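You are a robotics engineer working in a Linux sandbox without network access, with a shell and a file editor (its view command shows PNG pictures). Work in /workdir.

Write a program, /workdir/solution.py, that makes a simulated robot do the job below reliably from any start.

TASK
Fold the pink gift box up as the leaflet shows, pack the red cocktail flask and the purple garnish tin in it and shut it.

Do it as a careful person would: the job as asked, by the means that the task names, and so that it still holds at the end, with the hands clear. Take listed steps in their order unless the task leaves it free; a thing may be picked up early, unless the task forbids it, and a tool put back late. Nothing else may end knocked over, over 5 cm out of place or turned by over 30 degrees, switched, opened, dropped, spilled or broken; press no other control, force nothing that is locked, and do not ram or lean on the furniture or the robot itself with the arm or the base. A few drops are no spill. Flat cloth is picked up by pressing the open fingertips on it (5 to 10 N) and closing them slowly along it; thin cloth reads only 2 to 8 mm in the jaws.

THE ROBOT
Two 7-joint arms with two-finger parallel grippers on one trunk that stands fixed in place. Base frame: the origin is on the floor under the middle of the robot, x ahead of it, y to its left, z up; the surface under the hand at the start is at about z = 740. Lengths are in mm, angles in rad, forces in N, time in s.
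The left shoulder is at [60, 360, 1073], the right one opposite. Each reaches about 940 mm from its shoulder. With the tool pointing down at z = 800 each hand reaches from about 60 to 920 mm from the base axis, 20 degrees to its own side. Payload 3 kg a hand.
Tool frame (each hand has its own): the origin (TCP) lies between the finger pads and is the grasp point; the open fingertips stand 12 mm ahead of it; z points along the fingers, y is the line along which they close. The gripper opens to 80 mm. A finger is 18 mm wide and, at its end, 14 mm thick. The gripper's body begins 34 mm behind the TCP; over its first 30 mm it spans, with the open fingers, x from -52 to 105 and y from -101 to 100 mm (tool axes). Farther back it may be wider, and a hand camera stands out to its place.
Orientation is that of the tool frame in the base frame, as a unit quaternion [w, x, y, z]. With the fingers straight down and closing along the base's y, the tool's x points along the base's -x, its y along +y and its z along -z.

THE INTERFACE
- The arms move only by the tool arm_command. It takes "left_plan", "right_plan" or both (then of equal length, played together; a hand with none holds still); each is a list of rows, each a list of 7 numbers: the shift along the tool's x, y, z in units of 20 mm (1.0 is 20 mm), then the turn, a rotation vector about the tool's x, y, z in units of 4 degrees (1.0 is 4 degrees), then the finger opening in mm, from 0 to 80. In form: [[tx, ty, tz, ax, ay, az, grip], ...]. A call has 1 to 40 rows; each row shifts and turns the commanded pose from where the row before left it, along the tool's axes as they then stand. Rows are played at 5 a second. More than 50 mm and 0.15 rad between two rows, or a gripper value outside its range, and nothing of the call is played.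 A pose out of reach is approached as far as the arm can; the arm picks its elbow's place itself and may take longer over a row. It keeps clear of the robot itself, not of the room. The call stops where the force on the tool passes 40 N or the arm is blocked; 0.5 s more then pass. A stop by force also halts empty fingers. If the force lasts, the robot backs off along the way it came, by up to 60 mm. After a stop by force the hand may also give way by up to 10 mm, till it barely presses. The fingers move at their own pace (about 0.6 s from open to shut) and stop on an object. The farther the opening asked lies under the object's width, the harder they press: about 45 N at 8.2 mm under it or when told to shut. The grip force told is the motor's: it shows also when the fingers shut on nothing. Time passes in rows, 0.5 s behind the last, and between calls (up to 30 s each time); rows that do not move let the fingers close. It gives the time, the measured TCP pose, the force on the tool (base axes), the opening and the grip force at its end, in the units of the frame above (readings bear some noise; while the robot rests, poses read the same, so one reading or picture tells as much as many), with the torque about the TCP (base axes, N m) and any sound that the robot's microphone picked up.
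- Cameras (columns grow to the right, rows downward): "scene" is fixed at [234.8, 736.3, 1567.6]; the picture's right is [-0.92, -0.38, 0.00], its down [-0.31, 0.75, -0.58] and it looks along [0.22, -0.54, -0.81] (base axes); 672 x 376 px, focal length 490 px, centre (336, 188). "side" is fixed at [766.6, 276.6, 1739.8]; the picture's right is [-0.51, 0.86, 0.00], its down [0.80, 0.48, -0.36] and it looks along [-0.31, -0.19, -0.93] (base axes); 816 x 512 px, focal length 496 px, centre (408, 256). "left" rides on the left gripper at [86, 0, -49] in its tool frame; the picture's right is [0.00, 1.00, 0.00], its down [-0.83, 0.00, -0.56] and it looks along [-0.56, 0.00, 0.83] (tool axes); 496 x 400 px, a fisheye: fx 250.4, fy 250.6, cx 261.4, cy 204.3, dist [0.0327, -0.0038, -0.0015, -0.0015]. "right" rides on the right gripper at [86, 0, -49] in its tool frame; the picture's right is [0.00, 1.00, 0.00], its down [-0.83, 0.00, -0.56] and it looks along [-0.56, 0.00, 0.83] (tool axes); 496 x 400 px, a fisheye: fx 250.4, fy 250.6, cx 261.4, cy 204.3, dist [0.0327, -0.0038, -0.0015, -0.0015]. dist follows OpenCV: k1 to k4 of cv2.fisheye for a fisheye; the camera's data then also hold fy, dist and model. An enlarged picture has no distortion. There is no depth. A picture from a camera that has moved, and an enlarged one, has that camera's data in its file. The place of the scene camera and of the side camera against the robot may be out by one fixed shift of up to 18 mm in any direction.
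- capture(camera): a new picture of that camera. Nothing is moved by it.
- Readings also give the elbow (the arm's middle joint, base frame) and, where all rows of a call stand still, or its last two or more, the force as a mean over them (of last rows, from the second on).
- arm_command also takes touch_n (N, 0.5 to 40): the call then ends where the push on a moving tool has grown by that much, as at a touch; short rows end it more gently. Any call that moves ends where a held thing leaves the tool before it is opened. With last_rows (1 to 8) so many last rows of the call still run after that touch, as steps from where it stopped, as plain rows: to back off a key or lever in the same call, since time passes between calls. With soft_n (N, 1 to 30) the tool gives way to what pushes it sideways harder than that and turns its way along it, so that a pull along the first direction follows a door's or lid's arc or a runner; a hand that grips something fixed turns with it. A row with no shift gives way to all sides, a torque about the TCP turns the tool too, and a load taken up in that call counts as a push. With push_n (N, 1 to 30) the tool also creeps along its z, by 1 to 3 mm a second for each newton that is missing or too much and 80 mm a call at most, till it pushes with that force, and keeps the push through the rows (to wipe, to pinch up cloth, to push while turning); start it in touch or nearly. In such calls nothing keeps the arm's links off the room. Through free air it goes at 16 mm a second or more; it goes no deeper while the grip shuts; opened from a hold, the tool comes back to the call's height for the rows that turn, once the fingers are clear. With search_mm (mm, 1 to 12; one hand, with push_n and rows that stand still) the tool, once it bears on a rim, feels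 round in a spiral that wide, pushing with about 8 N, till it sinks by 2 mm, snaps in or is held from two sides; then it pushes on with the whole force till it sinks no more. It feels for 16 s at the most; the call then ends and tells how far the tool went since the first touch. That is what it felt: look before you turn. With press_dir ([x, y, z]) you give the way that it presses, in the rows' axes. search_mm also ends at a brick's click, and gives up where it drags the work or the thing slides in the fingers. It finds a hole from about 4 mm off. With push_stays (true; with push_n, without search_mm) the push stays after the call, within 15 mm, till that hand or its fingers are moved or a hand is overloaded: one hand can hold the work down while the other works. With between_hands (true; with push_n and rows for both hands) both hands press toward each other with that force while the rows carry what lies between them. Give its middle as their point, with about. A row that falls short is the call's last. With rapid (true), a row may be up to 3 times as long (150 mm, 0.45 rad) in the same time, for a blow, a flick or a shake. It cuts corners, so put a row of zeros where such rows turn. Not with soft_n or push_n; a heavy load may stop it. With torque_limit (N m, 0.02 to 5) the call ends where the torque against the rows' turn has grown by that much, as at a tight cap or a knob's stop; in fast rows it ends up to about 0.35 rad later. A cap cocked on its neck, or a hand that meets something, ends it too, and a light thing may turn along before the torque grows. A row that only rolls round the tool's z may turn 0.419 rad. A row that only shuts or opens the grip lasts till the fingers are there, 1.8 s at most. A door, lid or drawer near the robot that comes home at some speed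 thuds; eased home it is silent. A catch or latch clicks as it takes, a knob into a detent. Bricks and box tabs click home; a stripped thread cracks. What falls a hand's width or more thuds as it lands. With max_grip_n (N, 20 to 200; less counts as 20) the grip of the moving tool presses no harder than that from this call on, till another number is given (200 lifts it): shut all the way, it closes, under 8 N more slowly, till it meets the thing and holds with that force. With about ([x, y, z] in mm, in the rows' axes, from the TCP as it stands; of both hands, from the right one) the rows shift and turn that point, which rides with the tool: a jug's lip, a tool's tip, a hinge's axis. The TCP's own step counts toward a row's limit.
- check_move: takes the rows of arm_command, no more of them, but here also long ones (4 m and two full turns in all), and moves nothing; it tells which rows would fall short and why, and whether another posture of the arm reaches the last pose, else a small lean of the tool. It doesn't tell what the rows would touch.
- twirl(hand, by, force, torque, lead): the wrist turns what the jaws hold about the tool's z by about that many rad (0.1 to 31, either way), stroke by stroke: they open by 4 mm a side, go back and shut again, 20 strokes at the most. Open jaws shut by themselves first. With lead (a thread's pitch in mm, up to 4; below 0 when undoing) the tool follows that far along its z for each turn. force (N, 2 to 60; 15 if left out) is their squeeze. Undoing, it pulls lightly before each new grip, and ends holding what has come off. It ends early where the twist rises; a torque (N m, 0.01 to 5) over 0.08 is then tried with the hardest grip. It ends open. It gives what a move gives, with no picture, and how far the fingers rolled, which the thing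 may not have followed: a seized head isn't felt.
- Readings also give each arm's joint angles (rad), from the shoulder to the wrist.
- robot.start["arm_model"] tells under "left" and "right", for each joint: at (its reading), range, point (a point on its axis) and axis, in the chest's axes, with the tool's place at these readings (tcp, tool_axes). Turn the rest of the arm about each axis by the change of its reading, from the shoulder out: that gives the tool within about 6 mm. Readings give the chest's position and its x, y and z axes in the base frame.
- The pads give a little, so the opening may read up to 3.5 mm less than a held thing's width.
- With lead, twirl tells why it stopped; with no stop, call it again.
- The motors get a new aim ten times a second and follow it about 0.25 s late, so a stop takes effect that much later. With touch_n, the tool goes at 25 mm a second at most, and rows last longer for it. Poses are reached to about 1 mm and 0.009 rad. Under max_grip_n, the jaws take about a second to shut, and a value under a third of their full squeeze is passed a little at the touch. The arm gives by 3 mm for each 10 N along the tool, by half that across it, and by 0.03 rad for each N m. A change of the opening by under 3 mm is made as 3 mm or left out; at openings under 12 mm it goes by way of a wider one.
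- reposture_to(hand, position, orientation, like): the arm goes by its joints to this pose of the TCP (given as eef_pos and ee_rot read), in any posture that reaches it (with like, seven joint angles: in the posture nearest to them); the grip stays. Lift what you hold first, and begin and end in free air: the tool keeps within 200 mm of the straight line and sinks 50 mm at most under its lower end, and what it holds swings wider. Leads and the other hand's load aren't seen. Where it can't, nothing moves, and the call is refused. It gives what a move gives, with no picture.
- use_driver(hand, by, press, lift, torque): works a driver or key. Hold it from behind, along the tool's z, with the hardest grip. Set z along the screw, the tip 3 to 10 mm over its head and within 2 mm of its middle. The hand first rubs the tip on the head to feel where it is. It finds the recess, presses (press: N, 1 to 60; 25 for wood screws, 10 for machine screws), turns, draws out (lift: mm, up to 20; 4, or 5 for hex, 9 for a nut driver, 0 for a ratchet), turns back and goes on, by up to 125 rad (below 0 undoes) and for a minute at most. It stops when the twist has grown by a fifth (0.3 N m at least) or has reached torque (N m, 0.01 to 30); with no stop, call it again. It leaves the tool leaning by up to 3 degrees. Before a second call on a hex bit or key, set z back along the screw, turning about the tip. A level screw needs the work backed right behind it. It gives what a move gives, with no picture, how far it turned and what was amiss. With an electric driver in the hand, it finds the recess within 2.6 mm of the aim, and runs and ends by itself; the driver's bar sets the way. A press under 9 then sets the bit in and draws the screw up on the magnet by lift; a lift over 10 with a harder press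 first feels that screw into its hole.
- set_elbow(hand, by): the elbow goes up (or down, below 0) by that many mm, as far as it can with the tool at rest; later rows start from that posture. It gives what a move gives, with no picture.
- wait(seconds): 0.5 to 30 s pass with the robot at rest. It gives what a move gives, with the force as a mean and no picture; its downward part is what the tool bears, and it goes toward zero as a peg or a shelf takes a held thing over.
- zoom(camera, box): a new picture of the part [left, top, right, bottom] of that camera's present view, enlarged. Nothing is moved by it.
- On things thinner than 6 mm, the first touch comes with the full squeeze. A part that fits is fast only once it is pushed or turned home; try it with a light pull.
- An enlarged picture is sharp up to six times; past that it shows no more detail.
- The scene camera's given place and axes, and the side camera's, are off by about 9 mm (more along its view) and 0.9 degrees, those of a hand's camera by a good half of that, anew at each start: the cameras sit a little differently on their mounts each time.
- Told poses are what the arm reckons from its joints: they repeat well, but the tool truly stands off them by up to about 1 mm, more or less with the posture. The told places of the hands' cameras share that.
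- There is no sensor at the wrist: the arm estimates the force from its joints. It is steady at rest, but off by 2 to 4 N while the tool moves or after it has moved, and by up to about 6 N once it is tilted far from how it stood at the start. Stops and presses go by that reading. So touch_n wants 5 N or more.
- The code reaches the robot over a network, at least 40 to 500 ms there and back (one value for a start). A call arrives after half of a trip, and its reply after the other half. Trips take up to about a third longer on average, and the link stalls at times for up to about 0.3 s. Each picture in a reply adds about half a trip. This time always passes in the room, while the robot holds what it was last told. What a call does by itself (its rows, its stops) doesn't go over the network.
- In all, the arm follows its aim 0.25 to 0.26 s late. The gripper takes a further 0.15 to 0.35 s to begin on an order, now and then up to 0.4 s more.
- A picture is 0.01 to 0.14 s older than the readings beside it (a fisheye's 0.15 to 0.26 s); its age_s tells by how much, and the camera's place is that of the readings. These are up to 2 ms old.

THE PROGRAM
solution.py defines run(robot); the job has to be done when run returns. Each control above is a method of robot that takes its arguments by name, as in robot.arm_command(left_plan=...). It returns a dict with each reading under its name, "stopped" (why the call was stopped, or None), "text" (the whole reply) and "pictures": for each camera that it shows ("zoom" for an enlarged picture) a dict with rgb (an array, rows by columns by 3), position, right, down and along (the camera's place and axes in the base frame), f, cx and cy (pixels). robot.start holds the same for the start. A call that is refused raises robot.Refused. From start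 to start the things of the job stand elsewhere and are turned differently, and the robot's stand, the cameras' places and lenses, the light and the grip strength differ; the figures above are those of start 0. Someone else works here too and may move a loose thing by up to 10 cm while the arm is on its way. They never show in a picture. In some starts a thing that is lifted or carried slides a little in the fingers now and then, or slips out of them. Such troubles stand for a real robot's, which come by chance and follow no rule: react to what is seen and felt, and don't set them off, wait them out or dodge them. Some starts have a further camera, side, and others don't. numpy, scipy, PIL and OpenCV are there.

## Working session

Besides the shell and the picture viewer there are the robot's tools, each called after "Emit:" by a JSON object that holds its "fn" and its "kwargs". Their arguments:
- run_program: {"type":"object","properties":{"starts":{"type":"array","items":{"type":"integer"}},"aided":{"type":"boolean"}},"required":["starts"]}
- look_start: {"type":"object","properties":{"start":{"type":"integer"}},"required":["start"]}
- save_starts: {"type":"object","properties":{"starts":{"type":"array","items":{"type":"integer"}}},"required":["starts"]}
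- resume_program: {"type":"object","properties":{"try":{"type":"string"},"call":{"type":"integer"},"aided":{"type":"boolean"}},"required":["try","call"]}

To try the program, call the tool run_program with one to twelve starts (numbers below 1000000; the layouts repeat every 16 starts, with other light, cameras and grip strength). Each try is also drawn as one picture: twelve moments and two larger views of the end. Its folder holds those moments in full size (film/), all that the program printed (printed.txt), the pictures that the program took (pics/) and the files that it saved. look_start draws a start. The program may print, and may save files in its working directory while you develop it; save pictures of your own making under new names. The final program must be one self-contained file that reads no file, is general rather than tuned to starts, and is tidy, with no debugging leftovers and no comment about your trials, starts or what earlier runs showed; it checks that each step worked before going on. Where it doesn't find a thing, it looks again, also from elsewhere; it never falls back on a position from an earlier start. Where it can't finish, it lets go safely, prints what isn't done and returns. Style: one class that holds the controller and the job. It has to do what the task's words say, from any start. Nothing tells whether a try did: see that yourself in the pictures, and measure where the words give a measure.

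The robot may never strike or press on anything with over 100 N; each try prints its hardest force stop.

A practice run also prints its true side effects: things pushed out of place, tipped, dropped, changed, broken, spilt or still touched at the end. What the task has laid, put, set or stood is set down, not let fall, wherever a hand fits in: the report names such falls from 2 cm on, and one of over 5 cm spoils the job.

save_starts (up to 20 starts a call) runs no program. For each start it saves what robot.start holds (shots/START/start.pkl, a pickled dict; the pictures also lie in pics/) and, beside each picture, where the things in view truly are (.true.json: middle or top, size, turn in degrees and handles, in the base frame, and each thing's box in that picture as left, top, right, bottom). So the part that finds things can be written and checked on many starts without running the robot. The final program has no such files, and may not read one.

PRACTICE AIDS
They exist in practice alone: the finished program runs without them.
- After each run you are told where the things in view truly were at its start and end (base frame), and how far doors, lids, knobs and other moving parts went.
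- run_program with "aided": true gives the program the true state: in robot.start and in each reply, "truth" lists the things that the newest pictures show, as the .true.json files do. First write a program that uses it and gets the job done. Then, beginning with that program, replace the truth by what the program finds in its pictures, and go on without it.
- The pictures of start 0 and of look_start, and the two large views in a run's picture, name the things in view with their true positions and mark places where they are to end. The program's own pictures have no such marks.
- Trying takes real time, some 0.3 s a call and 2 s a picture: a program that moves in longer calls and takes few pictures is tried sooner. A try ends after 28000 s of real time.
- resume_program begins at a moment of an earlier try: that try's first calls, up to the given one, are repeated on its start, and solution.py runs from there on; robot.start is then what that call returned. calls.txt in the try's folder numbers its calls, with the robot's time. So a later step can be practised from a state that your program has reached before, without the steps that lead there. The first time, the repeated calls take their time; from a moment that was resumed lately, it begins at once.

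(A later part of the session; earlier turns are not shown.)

```bash
cd /workdir && cat src/a_head.py src/a2_init.py src/e_job.py
```

```text
"""Fold the pink gift box, pack the flask and the tin, and shut the lid.

Box axes: u runs from the lid end to the front, v across it, z up; the origin
is the middle of the base, on the table. Lengths are in mm, angles in degrees.
"""
from contextlib import suppress
from itertools import islice, product

import cv2
import numpy as np
from scipy.spatial.distance import cdist
from scipy.spatial.transform import Rotation

TABLE = 740.0
UP = np.array([0.0, 0.0, 1.0])
DOWN = np.diag([-1.0, 1.0, -1.0])   # fingers down, camera toward the robot
HANDS = ('left', 'right')
OTHER = {'left': 'right', 'right': 'left'}
SHOULDER = {'left': np.array([60.0, 360.0]), 'right': np.array([60.0, -360.0])}
PARK = {'left': np.array([450.0, 500.0, 1040.0]), 'right': np.array([440.0, -170.0, 1040.0])}
LOOKOUT = {'left': np.array([440.0, 400.0, 1040.0]), 'right': PARK['right']}
ELBOW_OUT = {'left': 0.3, 'right': 0.1}     # the third joint's angle (rad) at which the arms have most room
CRAMPED, REACH = 345.0, 785.0       # an upright hand works between these distances from its shoulder

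TIP = 12.0                          # fingertips ahead of the TCP
PAD_HALF = 8.8                      # half the width of a fingertip
PAD_THICK = 14.3
HAND_BLOCKS = (((-26, 26), (-101, 101), (-95, -34)),    # body, camera and wrist, in the tool's axes
               ((26, 105), (-20, 20), (-70, -34)), ((-40, 40), (-40, 40), (-240, -95)))
CARD_HALF = 1.4                     # half the thickness of the card
CREASE_Z = 1.5                      # creases above the table

WALL = 53.0                         # from the foot crease to the top of a wall
RIM = 6.8                           # the narrow top of the front wall
STRIP = ('front', 'rim', 'inner')   # the panels that make the front wall
SIDE_V, EAR_U, END_U = 76.5, 78.2, 81.5
LID, WING_V, WING, FLAP = 153.0, 72.3, 44.0, 43.8
FLAP_U = -END_U - WALL - LID
POSE = ('x', 'y', 'yaw')
MOUNT = {(hand, k): 6.0 if k < 3 else 0.6 for hand in HANDS for k in range(6)}   # how far a camera may be out

THINGS = {'flask': (52.0, 90.0), 'tin': (52.0, 52.0)}   # width and length of the body
SWEEP = {'flask': 74.0, 'tin': 50.0}                    # how far it reaches from the fingers, with a margin
THING_HEIGHT = 18.0
LOW_GRIP, HIGH_GRIP = 3.0, 8.7      # fingertips above the table; a high grip keeps the hand above the box's walls
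LEANS = (0, 15, 25, 35, 45)         # a hand that leans reaches farther
LEEWAY = 28.0                       # what the fingers need beside the card
CAP = 19.0                          # of the flask, beyond its body

AREA = ((200.0, 1100.0), (-700.0, 850.0))   # where things are looked for
CELL, FINE_CELL = 5.0, 2.0
MAP_ORIGIN = np.array([340.0, 140.0])       # the base's middle in the map of panels
EDGE_NOISE = 2.0                            # pixels
EDGE_ON = 0.15                              # a panel seen under a flatter angle (rad) shows no pink


def rot(axis, degrees):
    """Rotation matrix about an axis."""
    axis = np.asarray(axis, float)
    return cv2.Rodrigues(axis * (np.radians(degrees) / np.linalg.norm(axis)))[0]


def unit(degrees):
    """Unit vector in a plane."""
    return np.array([np.cos(np.radians(degrees)), np.sin(np.radians(degrees))])


def upright(heading):
    """Turn of a tool that points down with its camera toward a heading."""
    return rot(UP, heading + 180) @ DOWN


def ramp(value, low, high):
    """0 at low, 1 at high and level beyond them."""
    return np.clip((value - low) / (high - low), 0, 1)


def part(kind, sign):
    """Name of the panel of a pair that lies on the given side of v."""
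    return kind + ('+' if sign > 0 else '-')


def blank_panels():
    """The flat blank: name -> (parent, point on the crease, way out, outline).

    The side of an outline that closes it, last corner to first, is its crease.
    """
    def both(half):
        return half + [(u, -v) for u, v in half[::-1]]

    panels = {
        'base': (None, None, None, both([(-81.5, 76.5), (81.5, 76.5)])),
        'front': ('base', (81.5, 0), (1, 0), both([(81.5, 77.8), (134.5, 77.8)])),
        'rim': ('front', (134.5, 0), (1, 0), both([(134.5, 75.0), (141.3, 75.0)])),
        'inner': ('rim', (141.3, 0), (1, 0), both(
            [(141.3, 73.8), (191.4, 70.8), (191.4, 59), (194.4, 57), (194.4, 26), (191.4, 24)])),
        'back': ('base', (-81.5, 0), (-1, 0), both([(-81.5, 76.3), (-134.5, 76.3)])),
        'lid': ('back', (-134.5, 0), (-1, 0), both([(-134.5, 73.0), (-288.3, 73.0)])),
        'flap': ('lid', (-288.0, 0), (-1, 0), both([(-288.3, 67), (-332.1, 55.3)])),
    }
    side = [(-78.2, 76.5), (-78.2, 129.3), (78.2, 129.3), (78.2, 76.5)]
    wing = [(-141.8, 72.3), (-143.8, 81), (-150.2, 90), (-160.3, 99), (-174, 108),
            (-190, 116.3), (-263.8, 116.3), (-281, 72.3)]
    for sv in (1, -1):
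        panels[part('side', sv)] = ('base', (0, sv * SIDE_V), (0, sv), [(u, sv * v) for u, v in side])
        panels[part('wing', sv)] = ('lid', (0, sv * WING_V), (0, sv), [(u, sv * v) for u, v in wing])
        for su, kind, end in ((1, 'front ear', 137.3), (-1, 'back ear', 139.0)):
            ear = [(78.2, 79.5), (end, 79.5), (end, 117.3), (end - 19.8, 127.5), (78.2, 127.5)]
            panels[part(kind, sv)] = (part('side', sv), (su * EAR_U, 0), (su, 0),
                                      [(su * u, sv * v) for u, v in ear])
    return panels


def outline_samples(panels, spacing=7.0):
    """Points along all outlines, with their tangents and outward normals.

    'kind' is 0 at a corner, 1 on a crease, 2 on a cut edge and 3 in a tab slot.
    """
    rows = []
    for index, (parent, _, _, outline) in enumerate(panels.values()):
        corners = np.array(outline, float)
        winding = np.sign(cv2.contourArea(corners.astype(np.float32), True))
        for k, start in enumerate(corners):
            step = corners[(k + 1) % len(corners)] - start
            length = np.linalg.norm(step)
            along = step / length
            out = winding * np.array([along[1], -along[0]])
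            joined = any(p[0] == list(panels)[index] and out @ p[2] > 0.99 for p in panels.values())
            kind = 1 if joined or parent is None or k == len(corners) - 1 else 2
            count = int(round(length / spacing))
            rows.append([*start, *along, *out, index, 0])
            rows += [[*(start + step * (j + 0.5) / count), *along, *out, index, kind] for j in range(count)]
    rows += [[74.5, sv * v, 0, 1, 1, 0, 0, 3] for sv in (1, -1) for v in np.arange(28, 57, spacing)]
    rows = np.array(rows)

    def spatial(first):
        return np.column_stack([rows[:, first:first + 2], np.zeros(len(rows))])
    return {'at': spatial(0), 'along': spatial(2), 'out': spatial(4),
            'panel': rows[:, 6].astype(int), 'kind': rows[:, 7].astype(int)}


PANELS = blank_panels()
SAMPLES = outline_samples(PANELS)
OPEN_BOX = {**dict.fromkeys(PANELS, 90.0), 'back': 40.0, 'lid': 0.0, 'flap': 50.0}    # as it stands to be packed
RINGS = [np.flatnonzero((SAMPLES['panel'] == i) & (SAMPLES['kind'] < 3)) for i in range(len(PANELS))]


def read(image, pixels):
    """Values of an image at sub-pixel places; zero outside of it."""
    grid = (np.asarray(pixels, np.float32) - 0.5).reshape(-1, pixels.shape[-2], 2)
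    values = cv2.remap(image, grid[..., 0], grid[..., 1], cv2.INTER_LINEAR)
    return values.reshape(pixels.shape[:-1] + image.shape[2:])


class GiftBoxJob:
    """Sees with the two hand cameras, moves both arms and does the job step by step.

    One hand holds the card while the other folds a panel. Card springs back, so
    panels are bent past their place and held there for a while.
    """

    def __init__(self, robot):
        self.robot = robot
        self.reading = robot.start
        self.aim = {hand: self.pose(hand) for hand in HANDS}
        self.opening = {hand: float(np.clip(self.reading[hand + '_gripper_width'], 0, 80)) for hand in HANDS}
        self.home = {}              # each arm's joint angles at its place of rest
        self.holder = None          # the hand that holds the card
        self.pinching = False       # whether it does so by the near side wall, or by pressing
        self.clicks = self.tries = 0
        self.cast = {}              # the table's colour in each camera
        self.state = dict.fromkeys([*POSE, *PANELS, *MOUNT, 'tipped'], 0.0)
        self.edge = self.table_end = self.station = None
        self.things = {}
        self.panel_map = np.zeros((280, 540), np.float32)
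        for index, panel in enumerate(PANELS.values()):
            cv2.fillPoly(self.panel_map, [np.rint(panel[3] + MAP_ORIGIN - 0.5).astype(np.int32)], index + 1)


    # ------------------------------------------------------------ the flask and the tin

    @staticmethod
    def footprint(name, middle, heading):
        """Points that cover the flask or the tin as seen from above."""
        width, length = THINGS[name]
        grid = np.stack(np.meshgrid(np.linspace(-0.5, 0.5, 11) * length, np.linspace(-0.5, 0.5, 7) * width), -1)
        points = grid.reshape(-1, 2)
        if name == 'flask':
            points = np.vstack([points, [length / 2 + CAP / 2, 0], [length / 2 + CAP, 0]])
        else:
            points = points * np.minimum(1, width / 2 / (np.linalg.norm(points, axis=1, keepdims=True) + 1e-9))
        return middle + points @ rot(UP, heading)[:2, :2].T

    def room(self, name, points):
        """How far points are from the other thing."""
        others = [self.footprint(other, *found) for other, found in self.things.items() if other != name]
        return cdist(points, np.vstack(others)).min()

    @staticmethod
    def hand_meets(place, axes, box):
        """Whether an open hand would meet points of the box as it comes down to this pose."""
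        x, y, z = ((box - place) @ axes).T
        inward = np.array([*(SHOULDER['right'] - place[:2]), 0]) @ axes[:, :2]
        joint = 88 * inward / np.linalg.norm(inward)
        wrist = (np.hypot(x - joint[0], y - joint[1]) < 58) & (z < -150)
        body = (np.abs(x) < 40) & (np.abs(y) < 106) & (z < -30)
        camera = (x > -58) & (x < 110) & (np.abs(y) < 45) & (z < -30)
        fingers = (np.abs(x) < 12) & (np.abs(y) < 56) & (z < TIP)
        return np.any(wrist | body | camera | fingers)

    def hand_fits(self, name, place, axes, box):
        """Whether there is room for an open hand at this pose beside the box and the other thing."""
        tips = [(place + axes @ [0, sign * 45, TIP])[:2] for sign in (1, -1)]
        return not self.hand_meets(place, axes, box) and self.room(name, tips) > 10

    def grips(self, hand, name, middle, heading, box, lean=0, height=HIGH_GRIP):
        """The poses in which a hand fits round a thing that lies there, the handiest first."""
        away = (middle - SHOULDER[hand]) / np.linalg.norm(middle - SHOULDER[hand])
        headings = (heading, heading + 180) if name == 'flask' else range(0, 360, 15)
        liked, slant = away if lean else unit(200), unit(lean)[1]
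        for camera in sorted(headings, key=lambda h: -unit(h) @ liked):
            axes = rot(UP, camera) @ rot((0, 1, 0), -lean) @ upright(0)
            place = [*(middle + 6 * slant * unit(camera)), TABLE + height + PAD_HALF * slant] - axes[:, 2] * TIP
            if (not lean or unit(camera) @ away > 0.5) and self.hand_fits(name, place, axes, box):
                yield place, axes

    def inside(self, name, middle, heading):
        """Whether a thing that lies there is within the walls of the box."""
        local = (self.footprint(name, middle, heading) - self.at(0, 0, 0)[:2]) @ self.axes[:2, :2]
        return bool(np.all(np.abs(local) < 80))

    def at_station(self, folds):
        """The outline of the box as it will stand where it is folded."""
        return self.outline({**self.state, **dict(zip(POSE, [*self.station, 90])), **folds})

    def leeway(self, name, middle, heading):
        """How far a thing that lies there is from the card at its station; 0 where the box is to slide."""
        points, card = self.footprint(name, middle, heading), self.at_station({})
        hull = cv2.convexHull(card[card[:, 2] < TABLE + 45, :2].astype(np.float32))
        beside = -max(cv2.pointPolygonTest(hull, point, True) for point in points.tolist())
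        if beside <= 0:
            return beside
        poses = np.linspace([self.state[key] for key in POSE], [*self.station, 180 - 90 * self.facing], 10)[1:]
        swept = np.vstack([self.outline({**self.state, **dict(zip(POSE, pose))}) for pose in poses])
        return beside if cdist(points, swept[swept[:, 2] < TABLE + 45, :2]).min() > 6 else 0

    def handy(self, name, middle, heading):
        """Whether the right hand will be able to take a thing from there while the lid stands open."""
        return (np.linalg.norm(middle - SHOULDER['right']) < REACH
                and any(self.grips('right', name, middle, heading, self.at_station(OPEN_BOX) + [10, -10, 0])))

    def grasp(self, hand, name, leans=(0,), height=HIGH_GRIP):
        """A pose in which a hand reaches a thing with its fingertips at this height, or None."""
        for lean in leans:
            poses = self.grips(hand, name, *self.things[name], self.outline(self.state), lean, height)
            for place, axes in islice(poses, 4):
                beyond = place + [*(place[:2] - SHOULDER[hand]) / 200, 0]
                if self.feasible((hand, next(self.routes(hand, (beyond, axes), 76)))):
                    return place, axes
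        return None

    def pick(self, hand, name, leans=(0,), height=HIGH_GRIP):
        """Take a thing up off the table, looking again on the way down; gives the pose it was taken in."""
        for _ in range(4):
            pose = self.grasp(hand, name, leans, height)
            if pose is None:
                raise RuntimeError(f'the {name} is out of reach')
            self.travel(hand, (pose[0] + UP * 100, pose[1]), 76)
            if self.find(name, hand) > 12:
                continue
            place, axes = self.grasp(hand, name, leans, height) or pose
            if Rotation.from_matrix(axes.T @ pose[1]).magnitude() > 0.6:
                continue
            self.move(hand, [(place + UP * 100, axes), (place + UP * 30, axes)], step=25, rest=2)
            if self.find(name, hand) > 8 or self.aim[hand][0][2] > place[2] + 50:
                continue
            self.move(hand, [(place, axes)], step=5, touch_n=12)
            if abs(self.grip(hand, 40) - THINGS[name][0]) > 5:
                self.let_go(hand, 76)
                raise RuntimeError(f'the fingers missed the {name}')
            self.move(hand, [(place + UP * 15, axes)], step=8)
            return place, axes
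        raise RuntimeError(f'the {name} does not stay in one place')

    def haul(self, hand, name, goal, corners=()):
        """Carry the held thing to a pose by the lowest free way: straight, or by the last of these corners."""
        def free(place, axes):
            under = (np.linalg.norm(box[:, :2] - place[:2], axis=1) < SWEEP[name]) & (box[:, 2] > place[2] - 22)
            return not under.any() and not self.hand_meets(place, axes, box)
        box = self.outline(self.state) + UP * 12
        start, axes = self.aim[hand]
        turn = self.heading(hand, goal[1]) - self.heading(hand, axes)
        for height, count in product(range(45, 250, 20), range(len(corners) + 1)):
            stops = [[*stop[:2], TABLE + TIP + height] for stop in (start, *corners[len(corners) - count:], goal[0])]
            line = np.vstack([np.linspace(a, b, 8, endpoint=False) for a, b in zip(stops, stops[1:])] + stops[-1:])
            way = [(place, rot(UP, turn * ramp(k, 0, 8)) @ axes) for k, place in enumerate(line)]
            if all(free(*pose) for pose in way) and self.feasible((hand, way + [goal])):
                return self.move(hand, way + [goal], rest=2)
        return self.travel(hand, goal, self.opening[hand])

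    def put(self, hand, pose, opening):
        """Lower the held thing until it stands, and let it go."""
        place, axes = pose
        self.move(hand, [(np.array([*place[:2], self.aim[hand][0][2]]), axes)])
        try:
            self.move(hand, [(place + UP * 4, axes)], step=5, touch_n=10)
        except RuntimeError:
            if self.aim[hand][0][2] > place[2] + 12:
                raise
        else:
            self.move(hand, [(place - UP * 0.5, axes)], step=1.5, rest=1)
        self.grip(hand, opening)
        self.rise(hand, 70)

    def lay_down(self, hand, name, place, axes):
        """Carry the held thing to a pose on the table and leave it there."""
        self.haul(hand, name, (place + UP * 15, axes))
        self.put(hand, (place, axes), 76)

    def bring(self, hand, name, source, deliver):
        """Deliver the held thing; if that fails with the thing still in hand, put it back."""
        try:
            deliver()
        except RuntimeError:
            if self.opening[hand] < THINGS[name][0] and self.width(hand) > 44:
                self.lay_down(hand, name, *source)
            raise

    def free_spots(self, hand, name):
        """Places on the bare table where a thing is out of the way, and its turn there; the best first."""
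        middle, heading = self.things[name]
        wood = np.max([self.plan_view(view, 'wood') for view in next(self.overviews())], 0)
        bare = cv2.erode((wood > 0.5).astype(np.uint8), np.ones((5, 5), np.uint8))
        own, corner = self.footprint(name, middle, heading), np.array([self.edge, self.table_end])
        reach = max(REACH, np.linalg.norm(middle - SHOULDER[hand]))
        spots = [np.array([x, y]) for x in np.arange(corner[0], 900, 10) for y in np.arange(corner[1], 200, 10)]
        spots = sorted((spot for spot in spots if np.linalg.norm(spot - SHOULDER[hand]) < reach),
                       key=lambda spot: np.linalg.norm(spot - middle))

        def suits(spot):
            points = self.footprint(name, spot, heading + turn)
            if np.linalg.norm(spot - SHOULDER['right']) > REACH - 2 * spare or np.any(points < corner + 12 + spare):
                return False
            rows, columns = ((points - np.array(AREA)[:, 0]) / CELL).round().astype(int).T
            return (np.all((bare[rows, columns] > 0) | (cdist(points, own).min(1) < 35))
                    and self.room(name, points) > 20 + spare
                    and self.leeway(name, spot, heading + turn) > LEEWAY + 3 + spare
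                    and (not handy or self.handy(name, spot, heading + turn)))
        demands = (True,) if self.leeway(name, middle, heading) > LEEWAY else (True, False)
        for handy, spare, turn in product(demands, (16, 8, 0), (0, 45, -45, 90) if name == 'flask' else (0,)):
            yield from ((spot, turn) for spot in islice(filter(suits, spots), 1))

    def set_aside(self, name):
        """Move a thing over the table to a better place, if there is one."""
        def moved(pose):
            place, axes = self.swung(pose, np.array([*self.things[name][0], 0]), UP, turn)
            return place + [*(spot - self.things[name][0]), 0], axes
        self.park()
        hand, pose = next(((hand, pose) for hand in HANDS[::-1] if (pose := self.grasp(hand, name, LEANS, LOW_GRIP))),
                          (None, None))
        if pose is None:
            if name == 'flask':     # the tin may leave no room for the fingers
                self.set_aside('tin')
            raise RuntimeError(f'the {name} is out of reach')
        for spot, turn in self.free_spots(hand, name):
            goal = moved(pose)
            if (self.hand_fits(name, *goal, self.outline(self.state))
                    and self.feasible((hand, next(self.routes(hand, goal, 76))))):
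                source = self.pick(hand, name, LEANS, LOW_GRIP)
                self.bring(hand, name, source, lambda: self.lay_down(hand, name, *moved(source)))
                self.rise(hand, 30)
                self.find(name, hand)
                self.park('left')
                return

    def slot(self, name, sign):
        """Where a thing goes in the box, and the hand's azimuth; sign tells which end the cap is at."""
        if name == 'flask':
            return (20, -sign * CAP / 2), 90
        grid = [(u, v) for u in range(-40, 41, 10) for v in range(-40, 41, 10)]
        for spot in sorted(grid, key=lambda p: np.hypot(p[0] + 40, p[1])):
            middle = self.at(*spot, 0)[:2]
            flask = self.footprint('flask', *self.things['flask'])
            for azimuth in (15, 90):
                across = unit(azimuth + 90) * (59 + PAD_THICK) / 2
                tips = np.array([spot + across, spot - across])
                clear = cdist([self.at(*tip, 0)[:2] for tip in tips], flask).min() > 12
                if clear and np.abs(tips).max() < 62 and cdist([middle], flask).min() > 29:
                    return spot, azimuth
        raise RuntimeError('there is no room for the tin in the box')

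    def pack(self, name):
        """Lay a thing in the open box."""
        self.release()
        if self.tries:
            self.find(name)
        if self.inside(name, *self.things[name]):
            return
        if not self.grasp('right', name):
            self.square_up(shift=110)
            self.set_aside(name)
        self.square_up()
        self.look('left')
        source = self.pick('right', name)
        spot, azimuth = self.slot(name, np.sign(unit(self.things[name][1]) @ source[1][:2, 0]))

        def deliver():
            round_lid = [self.at(u, -82 - SWEEP[name], 0) for u in (-330, -130)]
            self.haul('right', name, self.tool((*spot, 85), azimuth), round_lid)
            if self.observe('left') > 25:
                raise RuntimeError('the box has been moved')
            self.put('right', self.tool((*spot, 11.5), azimuth), 59)
        self.bring('right', name, source, deliver)
        self.move('right', [(*self.tool((*spot, 130), azimuth), 80)], rest=2)
        self.find(name)

    # ------------------------------------------------------------ the job

    def calibration_views(self):
        """Pictures of the flat blank by both hands, from several heights and sides."""
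        over = {}
        for hand, u in zip(HANDS, sorted((60 * self.facing, -230 * self.facing), reverse=True)):
            out = self.at(u, 0, 0)[:2] - [30, 0] - SHOULDER[hand]
            over[hand] = np.array([*(SHOULDER[hand] + out * min(1, 730 / np.linalg.norm(out))), TABLE])
        for heading, height in ((180, 230), (255, 150), (180, 100), (105, 150)):
            self.play({hand: [(over[hand] + UP * height, upright(heading), 80.0)] for hand in HANDS}, rest=2)
            yield from (self.capture(hand) for hand in HANDS)

    def survey(self):
        """Find the blank and the table, and learn from the blank how the cameras sit on the hands."""
        self.state.update(dict.fromkeys(MOUNT, 0.0))
        loose = {'x': 20.0, 'y': 20.0, 'yaw': 5.0, **MOUNT}
        for wide in self.overviews():
            rough = self.search_table(wide, self.state)
            if self.refine(wide, rough, loose, (20, 14, 9, 5, 3))[3] > 0.7:
                break
        else:
            raise RuntimeError('the blank is not to be seen')
        self.state = rough
        views = list(self.calibration_views())
        state = self.refine(views, rough, loose, (20, 14, 9, 5, 3, 3))[0]
        if any(self.refine([view], state, {'x': 0.1}, (3,))[3] < 0.75 for view in views):
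            raise RuntimeError('the pictures of the blank do not agree')
        self.state = state
        self.edge, self.table_end = self.find_table(wide + views[:4])
        self.things = {name: found for name in THINGS if (found := self.find_thing(wide + views[:4], name))}

    def choose_station(self):
        """Choose where to fold the box: by the table's edge, in reach and, if it can be, clear of the things."""
        x = self.edge + 91
        farthest = min(np.sqrt(REACH ** 2 - (x + 45) ** 2) - 285, np.sqrt(REACH ** 2 - (x - 50) ** 2) - 390)
        roomy = 0.3 * x + 15        # farther left, the left forearm would be in the right hand's way
        places = [np.array([x, min(y, farthest)]) for y in roomy + np.arange(0, 31, 10)]
        for self.station in places + places[:1]:
            if not self.awkward():
                break

    def hindering(self):
        """The things that are in the way, the worst first."""
        leeway = {name: self.leeway(name, *self.things[name]) for name in THINGS}
        return sorted((name for name in THINGS if leeway[name] < LEEWAY), key=leeway.get)

    def awkward(self):
        """The things that are in the way, and then those that could not be packed from where they lie."""
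        return list(dict.fromkeys(self.hindering() + [n for n in THINGS if not self.handy(n, *self.things[n])]))

    def make_room(self):
        """Look where the things lie now, and move those that lie awkwardly."""
        self.release()
        self.park()
        for name in THINGS:
            self.find(name)
        for name in self.awkward():
            self.set_aside(name)
        if self.hindering():
            raise RuntimeError(f'the {self.hindering()[0]} is still in the way')

    def stand_clear(self):
        """Take both hands off the work, the holding one last."""
        for hand in sorted(HANDS, key=lambda name: name == self.holder):
            try:
                if hand == self.holder:
                    self.release()
                elif self.aim[hand][0][2] < TABLE + 120 or self.opening[hand] == 0:
                    self.let_go(hand, back=20)
            except RuntimeError as trouble:
                print(f'The {hand} hand does not come free: {trouble}')
        self.park()

    def step(self, what, action, done=None, panels=(), tries=4):
        """Do something until the pictures show that it is done; after trouble, start from a fresh look."""
        for self.tries in range(tries):
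            try:
                if done is None or not done():
                    action()
                if done is None or done():
                    return
                print(f'{what}: not done yet')
            except RuntimeError as trouble:
                print(f'{what}: {trouble}')
                self.stand_clear()
                if self.station is not None:
                    self.find_box(self.side(1), *panels)
        raise RuntimeError(f'could not {what}')

    def fold_step(self, what, action, least, *panels):
        """A step that is done once these panels stand at that angle or more."""
        self.step(what, action, lambda: all(self.state[name] >= least for name in panels), panels)

    def prepare(self):
        self.step('survey the table', self.survey)
        for name in set(THINGS) - set(self.things):
            self.find(name)
        self.choose_station()
        if self.awkward():
            self.step('make room', self.make_room, tries=7)

    def fold_sides(self):
        self.fold_step('raise the near side', self.raise_near_side, 32, self.side(1))
        self.fold_step('raise the far side', self.raise_far_side, 32, self.side(-1))
        self.fold_step('set the sides upright', self.set_sides, 66, self.side(1), self.side(-1))
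        self.step('turn the blank round', self.turn_round, lambda: self.facing > 0)

    def fold_ears(self):
        for su, kind in ((1, 'front ear'), (-1, 'back ear')):
            for sv in (-1, 1):
                name = part(kind, sv)
                self.fold_step(f'fold in a {kind}', lambda: self.fold_ear(name, su, sv), 66, name)

    def fold_front(self):
        self.fold_step('raise the front wall', self.raise_front, 30, 'front')
        self.step('lock the front wall', self.roll_front, lambda: self.clicks and self.state['front'] > 80, STRIP)

    def fold_back(self):
        self.step('make room', self.make_room, tries=7)
        self.fold_step('raise the back wall', self.raise_back, 30, 'back')
        for sv in (1, -1, 1):
            name = part('wing', sv)
            self.step('fold in a wing', lambda: self.crease_wing(sv), lambda: self.state[name] >= 85, ('back', name))
        self.step('fold in the flap', self.crease_flap, lambda: self.state['flap'] >= 35, ('back', 'flap'))
        self.step('set the box on its base', lambda: self.rock(False), lambda: not self.state['tipped'], ['back'])
        self.fold_step('raise the back wall again', self.raise_back, 30, 'back')
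        self.step('press the front wall home', self.seat_front)

    def pack_things(self):
        for name in THINGS:
            self.step(f'pack the {name}', lambda: self.pack(name), lambda: self.inside(name, *self.things[name]),
                      tries=7)

    def shut_box(self):
        self.step('shut the lid', self.shut_lid, lambda: self.lid_slope() < 5 and abs(self.state['back'] - 90) < 9,
                  ('back', 'lid', 'flap'))

    def run(self):
        """Go through the stages; whatever happens, end with the hands clear."""
        stages = [('finding the things', self.prepare), ('the sides', self.fold_sides),
                  ('the ears', self.fold_ears), ('the front wall', self.fold_front),
                  ('the back wall and the lid', self.fold_back), ('packing', self.pack_things),
                  ('shutting the box', self.shut_box)]
        try:
            while stages:
                stages[0][1]()
                stages.pop(0)
            print('The box is folded, packed and shut.')
        except (RuntimeError, ValueError, IndexError, cv2.error) as trouble:
            print(f'Stopped: {trouble}. Not done: {", ".join(what for what, _ in stages)}.')
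        try:
            self.stand_clear()
        except RuntimeError as trouble:
            print(f'The hands stay where they are: {trouble}')


def run(robot):
    GiftBoxJob(robot).run()
```

```bash
cd /workdir && cat src/d_hold.py
```

```text
    # ------------------------------------------------------------ holding and moving the box

    def press(self, hand, spot, azimuth, lean, opening, level=2.8):
        """Press the fingertips on the card with about 25 N and leave them there."""
        def above(height):
            return self.on_tips((*spot, level + height), azimuth, lean)
        self.approach(hand, above(70), opening)
        self.move(hand, [above(5.2)], rest=1)
        unloaded = self.force(hand)[2]
        self.move(hand, [above(-0.3)], step=1.4)
        self.holder, self.pinching = hand, False
        place, axes = self.aim[hand]
        homeward = np.array([*(SHOULDER[hand] - place[:2]), 0])
        downward = 0.28 * homeward / np.linalg.norm(homeward) - UP   # a loaded arm slides outward
        depth = 6.0
        for _ in range(3):
            self.move(hand, [(place + downward * depth, axes)], step=1.2, rest=1)
            missing = 25 - (self.force(hand)[2] - unloaded)
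            if missing < 3:
                return
            depth += min(8, missing / 2)
        if missing > 12:
            raise RuntimeError('the fingers press on nothing')

    def pinch_side(self, hand, u, azimuth, radius=47.0, lean=0.0):
        """Take the near side wall between the fingers; gives the angle at which the tool stands."""
        def goal(back):
            angle = min(self.state[self.side(1)], 90.0)
            tilt = max(angle, 56.0)     # any flatter, and the hand would meet the table
            axes = self.astride(u, azimuth, tilt, radius, lean)[1]
            return self.astride(u, azimuth, (2 * angle + tilt) / 3, radius, lean)[0] - axes[:, 2] * back, axes
        self.approach(hand, goal(60), 36)
        self.move(hand, [goal(35), goal(0)], rest=1)
        self.holder, self.pinching = hand, True
        if not 1.2 < self.grip(hand, 0) < 5:
            raise RuntimeError('the fingers missed the side wall')
        return np.clip(self.state[self.side(1)], 56, 90)

    def swing_side(self, hand, u, azimuth, first, last, radius=47.0, lean=0.0):
        """Turn the near side wall, held in the fingers, about its crease."""
        angles = np.linspace(first, last, int(abs(last - first) / 6) + 2)[1:]
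        self.move(hand, [self.astride(u, azimuth, a, radius, lean) for a in angles], rest=1)
        self.state[self.side(1)] = last

    def clamp(self, hand, hold=None):
        """One hand holds the near side wall upright and down; the other is ready at its end."""
        if self.holder == hand and self.pinching:
            return
        self.release()
        self.look(OTHER[hand], self.side(1))
        u, azimuth, lean = hold or ((48, 0, 30) if hand == 'left' else (-56, 180, -20))
        tilt = self.pinch_side(hand, u, azimuth, 42, lean)
        self.swing_side(hand, u, azimuth, tilt, 90, 42, lean)
        self.swing_side(hand, u, azimuth, 90, 90, 38, lean)
        self.observe(OTHER[hand])

    def carry(self, hand, centre, goal, degrees, step=15.0):
        """Turn the held box about a point of it while that point goes to a goal."""
        start, way = self.aim[hand], []
        for share in np.linspace(0, 1, 9 + int(abs(degrees) / 8))[1:]:
            place, axes = self.swung(start, centre, UP, degrees * share)
            way.append((place + (goal - centre) * share, axes))
        if not self.feasible((hand, way)):
            raise RuntimeError('the box cannot be taken there')
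        x, y, _ = goal + rot(UP, degrees) @ (self.at(0, 0, 0) - centre)
        self.move(hand, way, step=step, turn=0.07, rest=1)
        self.state.update(x=x, y=y, yaw=(self.state['yaw'] + degrees) % 360)

    def rock(self, tipped):
        """Rock the box by its near side wall from its base onto its open lid, or back again."""
        if self.state['tipped'] == tipped:
            return
        self.release()
        self.travel('left', self.viewpoint('left'))
        self.look('right', 'back')
        self.clamp('left')
        held = self.pose('left')
        angles = np.linspace(0, self.state['back'] - 2, 9) * (-1 if tipped else 1)
        self.move('left', [self.pitched(held, -END_U, angle) for angle in angles], step=7, rest=1)
        self.state['tipped'] = tipped
        self.release()
        self.straighten('left')
        self.look('right', 'back')

    def square_up(self, shift=0.0):
        """Slide the box by its near side wall to the place where both arms can work on it."""
        def askew():
            return 180 - 90 * self.facing - self.state['yaw'] % 360
        goal = np.array([*self.station, TABLE]) + [0, shift, 0]
        for _ in range(3):
            if np.all(np.abs(goal - self.at(0, 0, 0)) < [11, 13, 1]) and abs(askew()) < 4:
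                return
            self.release()
            self.rock(False)
            angle = max(self.state[self.side(1)], 56)
            holds = [('right', -55, 180, 0), ('right', -60, 180, -15)]
            holds.insert(0 if angle > 66 else 2, ('left', 0, 0, 0))
            first = self.tries % 2 if self.state['back'] < 8 else 0     # a raised lid is in the right hand's way
            for hand, u, azimuth, lean in holds[first:] + holds[:first]:
                self.park(OTHER[hand])
                over, pinch = (self.astride(u, azimuth, angle, radius, lean) for radius in (107, 47))
                place, axes = self.swung(pinch, self.at(0, 0, 0), UP, askew())
                way = next(self.routes(hand, over, 36)) + [pinch, (place + goal - self.at(0, 0, 0), axes)]
                if self.feasible((hand, way)):
                    break
            else:
                raise RuntimeError('neither hand can bring the box to its place')
            self.pinch_side(hand, u, azimuth, lean=lean)
            self.carry(hand, self.at(0, 0, 0), goal, askew())
            self.release()
            self.look(hand, self.side(1))
        raise RuntimeError('the box does not come to its place')

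    def turn_round(self):
        """Lift the blank by a side wall and turn it so that its lid lies to the right."""
        self.square_up()
        self.release()
        self.park('right')
        tilt = self.pinch_side('left', 60, 0)
        self.swing_side('left', 60, 0, tilt, tilt - 5)
        middle = self.at(60, 0, 0)
        clear = np.array([self.edge + 40, middle[1], TABLE + 35])    # of what stands farther back
        down = np.array([self.edge + 88, self.station[1] - 60, TABLE])
        stops = [middle, middle + UP * 35, clear, clear, down + UP * 35, down + UP]
        askew = 270 - self.state['yaw']
        for start, goal, degrees in zip(stops, stops[1:], (0, askew, 180, 0, 0)):
            self.carry('left', start, goal, degrees)
        self.release()
        self.look('left', self.side(1), self.side(-1))

    # ------------------------------------------------------------ folding

    def fold(self, hand, name, crease, out, along, azimuth, length, opening, top, seconds, spread=None):
        """Fold a panel of the held card up to the top angle and keep it there for some seconds.

        The crease is given by a point, the way out from it and the way along it.
        With spread, the fingers open wide and move that far back along the panel.
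        """
        crease, out, along = (self.axes @ [*vector, 0.0] for vector in (crease, out, along))
        level = self.tool((0, 0, 0), azimuth)[1]
        half = (opening + PAD_THICK) / 2
        corner = np.array([-PAD_HALF * np.sign(level[:, 0] @ out), half * np.sign(level[:, 1] @ along), TIP])

        def finger(which, distance, height, roll=0.0, lead=0.0):
            """Pose with a fingertip that far out; roll lifts finger 1, and lead puts it ahead."""
            axes = rot(np.cross(out, along), lead) @ rot(np.cross(along, UP), roll) @ level
            tip = self.at(0, 0, height) + crease + out * distance + along * half * which
            return tip - axes @ (corner * [1, which, 1]), axes

        def bent(angle):
            share = 0.0 if spread is None else ramp(angle, 55, 95)
            wider = (80 - opening) * share
            if angle >= 90:
                distance, height = (length - 10) * unit(angle) + CARD_HALF * unit(angle - 90) + [0, CREASE_Z]
            else:
                distance = length * unit(angle)[0] + CARD_HALF
                height = np.interp(angle, (49, 90), (0.62 * length, length - 10 + CREASE_Z))
            place, axes = finger(-1, distance, height)
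            return place - along * ((spread or 0) * share + wider / 2), axes, opening + wider

        angle = self.state[name]
        if angle < 20:
            self.prise(hand, finger, length, opening)
        else:
            distance, height = length * unit(angle)
            self.travel(hand, finger(-1, max(distance, 0) + 8, min(0.57 * length, height - 10)), opening)
        first = max(56, min(angle, top))
        self.move(hand, [bent(a) for a in np.linspace(first, top, int((top - first) / 6) + 2)], step=10, rest=1)
        self.dwell(seconds)
        place, axes, _ = bent(min(top, 90))
        place = place + out * (8 + length * max(0, unit(0.52 * top)[0]))
        self.move(hand, [bent(a) for a in np.arange(top, 95, -15)] + [(place, axes), (place + UP * 60, axes)], step=14)
        self.state[name] = 0.56 * top

    def prise(self, hand, finger, length, opening):
        """Lift the edge of a flat panel by friction with one finger and slip the other under it."""
        bite, lift, lead = 5.5 + self.tries, 7.0, 3.0
        outside = length + 5
        self.travel(hand, finger(1, outside, 6, -1, lead), opening)
        self.move(hand, [finger(1, outside, z, -1, lead) for z in (6, -2.5)], step=1.3)
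        floor = self.tip_height(hand)
        if floor < -1.3:        # the panel juts out over the table's edge
            x, y, _ = self.aim[hand][0]
            floor = -1.0 if max(self.edge - x, self.table_end - y) > 28 else 0.5 + 0.4 * self.tries
        self.move(hand, [finger(1, r, floor + 0.3, -1, lead) for r in np.linspace(outside, length - bite, 12)])
        roll = np.degrees(np.arcsin((lift - 1) / (opening + PAD_THICK)))
        inner = np.sqrt(length ** 2 - lift ** 2) - bite
        way = [finger(1, length - bite, floor + lift / 2, (roll - 1) / 2, lead),
               finger(1, inner, floor + lift, roll, lead), finger(1, inner, floor + lift, roll),
               finger(-1, inner, floor + 1.5, roll, -lead)]
        for angle in range(17, 50, 8):
            cos, sin = unit(angle)
            fade = (49 - angle) / 40
            way.append(finger(-1, (length - bite) * cos, min(0.62 * length, length * sin - lift + 1),
                              roll * fade, -lead * fade))
        self.move(hand, way)

    def first_holds(self):
        """Ways to hold the flat blank that leave its near side to the other hand, the best first."""
        for hold_u, hold_v, lean, work_u in ((-45, -25, -35, 30), (-30, -52, -35, 20), (-60, -25, -45, 20)):
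            for holder, sign in (('right', 1), ('left', -1)):
                hold = (hold_u * sign, hold_v), 90 - 90 * sign, lean * sign
                over, down = (self.on_tips((*hold[0], z), *hold[1:]) for z in (120, -5))
                work = [self.tool((work_u * sign, v, z), 90) for v, z in ((150, 130), (143, 0), (115, 28), (88, 38))]
                if self.feasible((holder, next(self.routes(holder, over, 80)) + [down]), (OTHER[holder], work)):
                    yield holder, hold, work_u * sign, sign

    def raise_near_side(self):
        self.release()
        self.park()
        choice = next(self.first_holds(), None)
        if not choice:
            raise RuntimeError('the blank is out of reach')
        holder, hold, u, sign = choice
        self.press(holder, *hold, 80)
        self.look(OTHER[holder])
        self.fold(OTHER[holder], self.side(1), (u, SIDE_V), (0, 1), (sign, 0), 90, WALL, 60, 84, 4)
        self.look(OTHER[holder], self.side(1))

    def raise_far_side(self):
        self.release()
        self.square_up()
        self.look('left')
        self.press('right', (-40, 50), 180, -20, 16)
        self.observe('left')
        self.fold('left', self.side(-1), (38, -SIDE_V), (0, -1), (-1, 0), 90, WALL, 40, 85, 2)
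        self.look('left', self.side(-1))

    def set_sides(self):
        """Bend both side walls far inward, so that they stay nearly upright."""
        self.release()
        self.square_up()
        self.look('left')
        tilt = self.pinch_side('right', -40, 180)
        self.swing_side('right', -40, 180, tilt, 127)
        self.dwell(8)
        self.swing_side('right', -40, 180, 127, 78)
        self.release()
        self.clamp('right')
        self.observe('left', self.side(-1))
        self.fold('left', self.side(-1), (45, -SIDE_V), (0, -1), (1, 0), 90, WALL, 0, 135, 8)
        self.look('left', self.side(-1))
        self.release()
        self.look('right', self.side(1))

    def fold_ear(self, name, su, sv):
        """Sweep an ear round into the box with the closed fingers."""
        hand = 'left' if su > 0 else 'right'
        if self.holder != OTHER[hand]:
            self.square_up()
            self.clamp(OTHER[hand])
        height = 23 if sv > 0 else 15
        cos, sin = unit(self.state[self.side(sv)])
        crease = np.array([EAR_U * su, sv * (SIDE_V + height * cos / sin), height])

        def behind(angle, gap=0.0):
            ahead, outward = (np.array([*(unit(a) * [su, -sv]), 0]) for a in (angle, angle - 90))
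            rest = (90 - angle) * (sv < 0)
            azimuth = 90 - su * (90 + rest)
            x, y, _ = np.abs(self.tool(crease, azimuth)[1].T @ self.axes @ outward)
            offset = CARD_HALF + gap + PAD_HALF * x + 19 * y
            point = crease + 40 * ahead + offset * outward
            cramped = max(0, CRAMPED - np.linalg.norm(self.at(*point)[:2] - SHOULDER[hand]))
            aside = su * 9 * ramp(angle, 70, 130) * (sv > 0)    # from the holding hand
            return self.tool(point, azimuth, aside, sv * max(0, rest) / 15 - cramped / 3.6)
        self.travel(hand, behind(0, 10 + (WALL + 1 - height) * max(0, cos)), 0)
        self.move(hand, [behind(a) for a in np.linspace(0, 142, 19)], turn=0.145, rest=1)
        self.dwell(7)
        self.move(hand, [behind(a) for a in np.linspace(142, 90, 5)] + [behind(90, 20)])
        self.state[name] = 82.0
        self.look(hand, name)

    def raise_front(self):
        """Tip the box, slip a finger under the front strip and stand the front wall up."""
        self.clamp('right')
        held = self.aim['right']
        tipped = [self.pitched((held[0] + UP * 4, held[1]), -79, -angle) for angle in np.linspace(0, 14, 5)]
        self.travel('left', self.along_u(225, 20, 42, 40))
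        self.move('right', tipped, rest=1)
        self.move('left', [self.along_u(160, 20, 42, 40)], step=15, rest=1)
        self.move('right', tipped[::-1] + [held], rest=1)
        arc = (25, 80, 42), (37, 78, 40), (50, 76, 34), (62, 74, 26), (75, 72, 16), (88, 72, 8), (94, 72, 6)
        self.move('left', [self.along_u(*(radius * unit(angle) + [END_U, CREASE_Z]), lean, 40)
                           for angle, radius, lean in arc], rest=1)
        self.dwell(5)
        self.move('left', [self.along_u(*pose, 40) for pose in ((100, 76, 6), (150, 85, 10), (190, 130, 20))])
        self.state['front'] = 50.0
        self.look('left', 'front')

    def on_strip(self, rim, inner, radius, lean, gap=None):
        """Pose with one finger on the inner wall; given a gap, the other one closes in behind the front wall."""
        hinge = np.array([END_U, WALL + CREASE_Z]) + RIM * unit(90 + rim)
        normal, closing = unit(rim + inner), unit(-lean)
        point = hinge + radius * unit(90 + rim + inner) + CARD_HALF * normal
        point += PAD_THICK * closing * (normal @ closing > 0)
        opening = 55.0 if gap is None else float(([83 + gap, 55] - point) @ closing)
        return *self.along_u(*point, lean, -opening / 2), opening

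    @staticmethod
    def insist(action, *arguments, **options):
        """Go on with a move that is stopped as the card gives way between the fingers."""
        for _ in range(3):
            with suppress(RuntimeError):
                return action(*arguments, **options)
        return action(*arguments, **options)

    def squeeze(self, pose, step=4.0):
        self.insist(self.move, 'left', [pose], step=step, rest=3, gradual=True)

    def bend_rim(self):
        """Bend the strip over the front ears. Pushed close to its creases, it gives at the lower one first."""
        way = [self.along_u(u, z, 20, -27.5 - PAD_THICK) for u, z in ((178, 60), (150, 66), (120, 74), (95, 75))]
        self.travel('left', way[0], 55)
        self.move('left', way[1:] + [self.on_strip(0, 0, 14, 20)], step=12)
        self.state.update(rim=50.0, inner=10.0)
        folds = (15, 14, 20), (30, 14, 20), (45, 14, 16), (60, 13, 5), (75, 12, -6), (88, 11, -14)
        self.move('left', [self.on_strip(rim, 10, *rest) for rim, *rest in folds], step=3, turn=0.07, rest=10)
        folds = (72, 10, 18, 0), (68, 10, 22, 20), (68, 12, 38, 20)
        self.move('left', [self.on_strip(*fold) for fold in folds], step=5, turn=0.1, rest=1)
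        # drawing back eases the front wall off the ears, which would else stand under the strip
        folds = (68, 12, 31, 20), (75, 14, 29, 20), (85, 17, 30, 20)
        self.move('left', [self.on_strip(*fold) for fold in folds], step=4, rest=1)

    def catch_strip(self):
        """Stand the front wall up again and bring a finger over the strip, which is bent already."""
        way = [self.along_u(u, z, lean, 40) for u, z, lean in ((150, 36, 32), (112, 38, 34), (87, 46, 42))]
        self.travel('left', way[0])
        self.move('left', way[1:], step=8, rest=1)
        self.squeeze((*self.along_u(87, 46, 42, 28), 56.0), 2)

    def lock_tabs(self):
        """Squeeze the inner wall against the front wall and press it down until its tabs click."""
        for fold in ((92, 23, 38, 16, 3), (92, 38, 41, 12, 1), (92, 53, 42, 7, 0)):
            self.squeeze(self.on_strip(*fold))
        self.state.update(rim=55.0, inner=45.0)
        self.holder = None
        self.insist(self.let_go, 'right')
        self.insist(self.travel, 'right', self.viewpoint('right'))
        for firmness in (2, 5, 8):      # leaning inward, the fingers lift the tabs as they drag over the base
            self.squeeze(self.on_strip(95, 62, 45, -16, 0))
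            for radius, lean, gap in ((44, -16, -firmness), (43, -6, -firmness), (42, 0, -2)):
                self.squeeze(self.on_strip(70, 110, radius, lean, gap), 2)
            if self.width('left') < 12:
                self.squeeze(self.along_u(78.1, 1, 0, 0), 2)    # the palm presses the tabs into their slots
            if self.clicks:     # free of the fingers, the inner wall can sink the rest of the way
                self.insist(self.grip, 'left', 40)
                self.rise('left', 3)
                self.squeeze(self.along_u(77, 0, 0, 0), 2)
                walls = [part(kind, sv) for kind in ('side', 'front ear') for sv in (1, -1)]
                self.state.update(dict.fromkeys([*STRIP, *walls], 90.0))
                return
        raise RuntimeError('the tabs do not click')

    def roll_front(self):
        """Roll the inner wall over the front ears and lock it."""
        self.clamp('right')
        self.clicks = 0
        try:
            if self.state['rim'] + self.state['inner'] < 65:
                self.bend_rim()
            else:
                self.catch_strip()
            self.lock_tabs()
        except RuntimeError:
            self.opening['left'] = 80.0     # or the strip, springing back, would cling to the fingers
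            raise
        self.rise('left', 100)
        self.look('left', 'front')

    def raise_back(self):
        """Tip the box forward, set the fingertips behind the back wall and stand it up as the box comes down.

        A push on the lid would bend the lid's own crease instead.
        """
        def behind(angle, radius):
            u, z = [-END_U, CREASE_Z] + radius * unit(180 - angle) + CARD_HALF * unit(270 - angle)
            return self.tool((u, -20, z), 180, angle - 127, spot=(-PAD_HALF, 0, TIP))
        self.release()
        self.rock(False)
        self.square_up()
        self.clamp('left', (0, 0, 5))
        place, axes = self.aim['left']
        angles = np.linspace(self.state['back'] - 3, 91, 34)
        pitches = 0.45 * (91 - angles)
        left = [self.pitched((place + UP * 4 * ramp(pitch, 0, 6), axes), END_U, pitch) for pitch in pitches]
        right = [self.pitched(behind(angle, 46), END_U, pitch) for angle, pitch in zip(angles, pitches)]
        clear = [self.tool((-345, -20, 170), 180, lean) for lean in (-25, -75)]
        self.travel('right', clear[0])
        self.move('right', clear[1:])
        self.move('left', left[::-2] + left[:1], rest=1)
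        self.move('right', right[:1], step=15, rest=1)
        self.play({'left': left, 'right': right}, rest=1)
        self.dwell(25)
        way = [behind(*pose) for pose in ((78, 85), (65, 120), (55, 155), (45, 200))]
        self.move('right', way + clear[::-1], step=15)
        self.state['back'] = 44.0
        self.release()
        self.look('right', 'back')

    def hold_lid(self, v, opening):
        """The left hand holds the lid flat on the table; the right one is ready at its end."""
        self.release()
        self.square_up()
        self.rock(True)
        self.look('right', end=True)
        self.press('left', (-189, v), 180, 35, opening)
        self.observe('right')

    def crease_wing(self, sv):
        """Bend a wing of the lid so far that it stays upright."""
        self.hold_lid(-45 * sv, 0)
        detour = [self.tool((-370, -121, 140), 90)] if sv < 0 else []     # round the left arm
        self.move('right', detour, rest=1)
        self.fold('right', part('wing', sv), (-235, sv * WING_V), (0, sv), (1, 0), 90, WING, 24, 158, 16, 28)
        self.move('right', detour, rest=1)
        self.release()
        self.look('right', part('wing', 1), part('wing', -1), end=True)

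    def crease_flap(self):
        self.hold_lid(0, 60)
        self.fold('right', 'flap', (FLAP_U, 0), (-1, 0), (0, 1), 180, FLAP, 50, 90, 3)
        self.release()
        self.look('right', 'flap', end=True)

    def seat_front(self):
        """Press the inner wall down again, as handling the box lets it ride up in its slots."""
        self.press('left', (76, 0), 90, 0, 0, level=WALL + CREASE_Z + CARD_HALF)
        self.release()

    # ------------------------------------------------------------ shutting

    def lid_slope(self):
        """How far the lid stands open."""
        return 180 - self.state['back'] - self.state['lid']

    def on_lid(self, slope, rear=None, lean=25.0):
        """Pose with one finger on the lid at this slope and, if given, the other one at u = rear."""
        closing, normal = unit(lean), unit(90 + slope)
        hinge = np.array([-81.0, WALL + CREASE_Z]) + CARD_HALF * normal
        if rear is None:
            point = hinge + 138 * unit(slope) - (80 + PAD_THICK) * closing
        else:
            point = rear, hinge[1] + max(-(rear - hinge[0] + span * closing[0]) * normal[0] / normal[1]
                                         - span * closing[1] for span in (80, 80 + PAD_THICK))
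        return self.along_u(*point, -lean, -40)

    def bring_lid_over(self):
        """Push the lid up from behind and over the box, while the left hand holds the box."""
        def behind(slope, opening):
            bent = (rest - slope) * (0.08 if lid < 15 else 0.45)    # a crease that was bent before gives more
            hinge = np.array([-END_U, CREASE_Z]) + WALL * unit(max(90, slope + lid + bent))
            lean = -np.clip(slope - flap - 42, 25, 68)              # so that the flap stays clear of the palm
            if slope > 98:
                point = hinge + (LID + CARD_HALF) * unit(slope) - 12 * unit(79 - lean)
            else:
                point = hinge + 138 * unit(slope) + CARD_HALF * unit(90 + slope)
            return *self.along_u(*point, lean, opening / 2 + PAD_THICK), opening
        self.square_up()
        self.clamp('left')
        self.observe('right', 'back', 'lid', 'flap')
        lid, flap, rest = self.state['lid'], self.state['flap'], self.lid_slope()
        way = [behind(slope, 80 * (1 - ramp(slope, 84, 98)))
               for slope in np.linspace(rest + 8, 68, int((rest - 60) / 6) + 2)]
        place, axes, opening = way[0]
        self.travel('right', (place - axes[:, 2] * 70, axes), opening, lowest=280)
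        self.move('right', way, step=12, rest=1)
        self.state.update(back=90.0, lid=22.0)
        self.holder = None
        place, axes = self.pose('left')[0], self.aim['left'][1]
        self.move('left', [(place, axes)])
        self.grip('left', 30)
        self.move('left', [(place - axes[:, 2] * 35, axes), (*self.tool((220, 20, 130), 0, 25), 80)])

    def lower_lid(self):
        """Bring the lid down, wings inside, until its flap is just above the front wall."""
        if self.lid_slope() > 62:
            self.bring_lid_over()
        else:
            self.travel('left', self.tool((220, 20, 130), 0, 25))
            self.travel('right', self.on_lid(max(self.lid_slope() + 10, 30), -97))
        slopes = [a for a in (55, 50, 45, 38, 30, 24) if a < max(self.lid_slope() + 10, 30)]
        self.move('right', [self.on_lid(a, -97) for a in slopes], step=8, rest=1)
        self.move('right', [self.on_lid(20, rear, 27.5) for rear in (-92, -82.9)], step=4, rest=1)
        self.state.update(back=90.0, lid=69.0)

    def tuck_flap(self):
        """Lower the lid further while one finger steers its flap in behind the front wall."""
        def tip_at(u, z):
            return self.tool((u, 0, z), 0, 25, spot=(-PAD_HALF, 0, TIP))

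        def on_flap(angle, radius, gap=0.0):
            crease = np.array([-END_U, WALL + CREASE_Z]) + LID * unit(20)
            return tip_at(*(crease + radius * unit(20 - angle) + (CARD_HALF + gap) * unit(110 - angle)))
        self.observe('left', 'lid')
        if not 60 < self.state['lid'] < 80:
            raise RuntimeError('the lid has not come down')
        self.aim['left'] = self.pose('left')
        self.move('left', [(*on_flap(25, 34, 22), 0), on_flap(40, 34, 4)], step=15)
        self.move('left', [on_flap(*pose) for pose in ((60, 36), (75, 35), (95, 34), (113, 33))], step=5, rest=1)
        unloaded = self.force('right')[2]
        for slope, u, z in ((16, 61, 72), (12, 64, 68), (9, 69, 66)):
            self.play({'right': [self.on_lid(slope, -82.9, slope + 7.5)], 'left': [tip_at(u, z)]},
                      step=4, turn=0.03, rest=1)
        self.move('left', [self.tool((100, 0, 80), 0, 25), self.tool((160, 0, 120), 0, 25)], step=12)
        return self.force('right')[2] - unloaded < 12

    def shut_lid(self):
        """Shut the lid and hold it down until the card has settled."""
        ajar = self.lid_slope() < 14
        if ajar:
            self.travel('right', self.on_lid(20, -88, 27.5))
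        else:
            self.lower_lid()
        if ajar or self.tuck_flap():
            self.move('right', [self.on_lid(a, -82.9, a + 7.5) for a in (9, 5, 2, 0.5)], step=3, turn=0.02, rest=1)
            self.dwell(8)
        place, axes = self.aim['right']
        self.move('right', [(place + self.axes @ shift, axes) for shift in ((-5, 0, 10), (-20, 0, 100))], step=8)
        self.state.update(back=89.0, lid=91.0, flap=88.0)
        self.look('right', 'back', 'lid')
```

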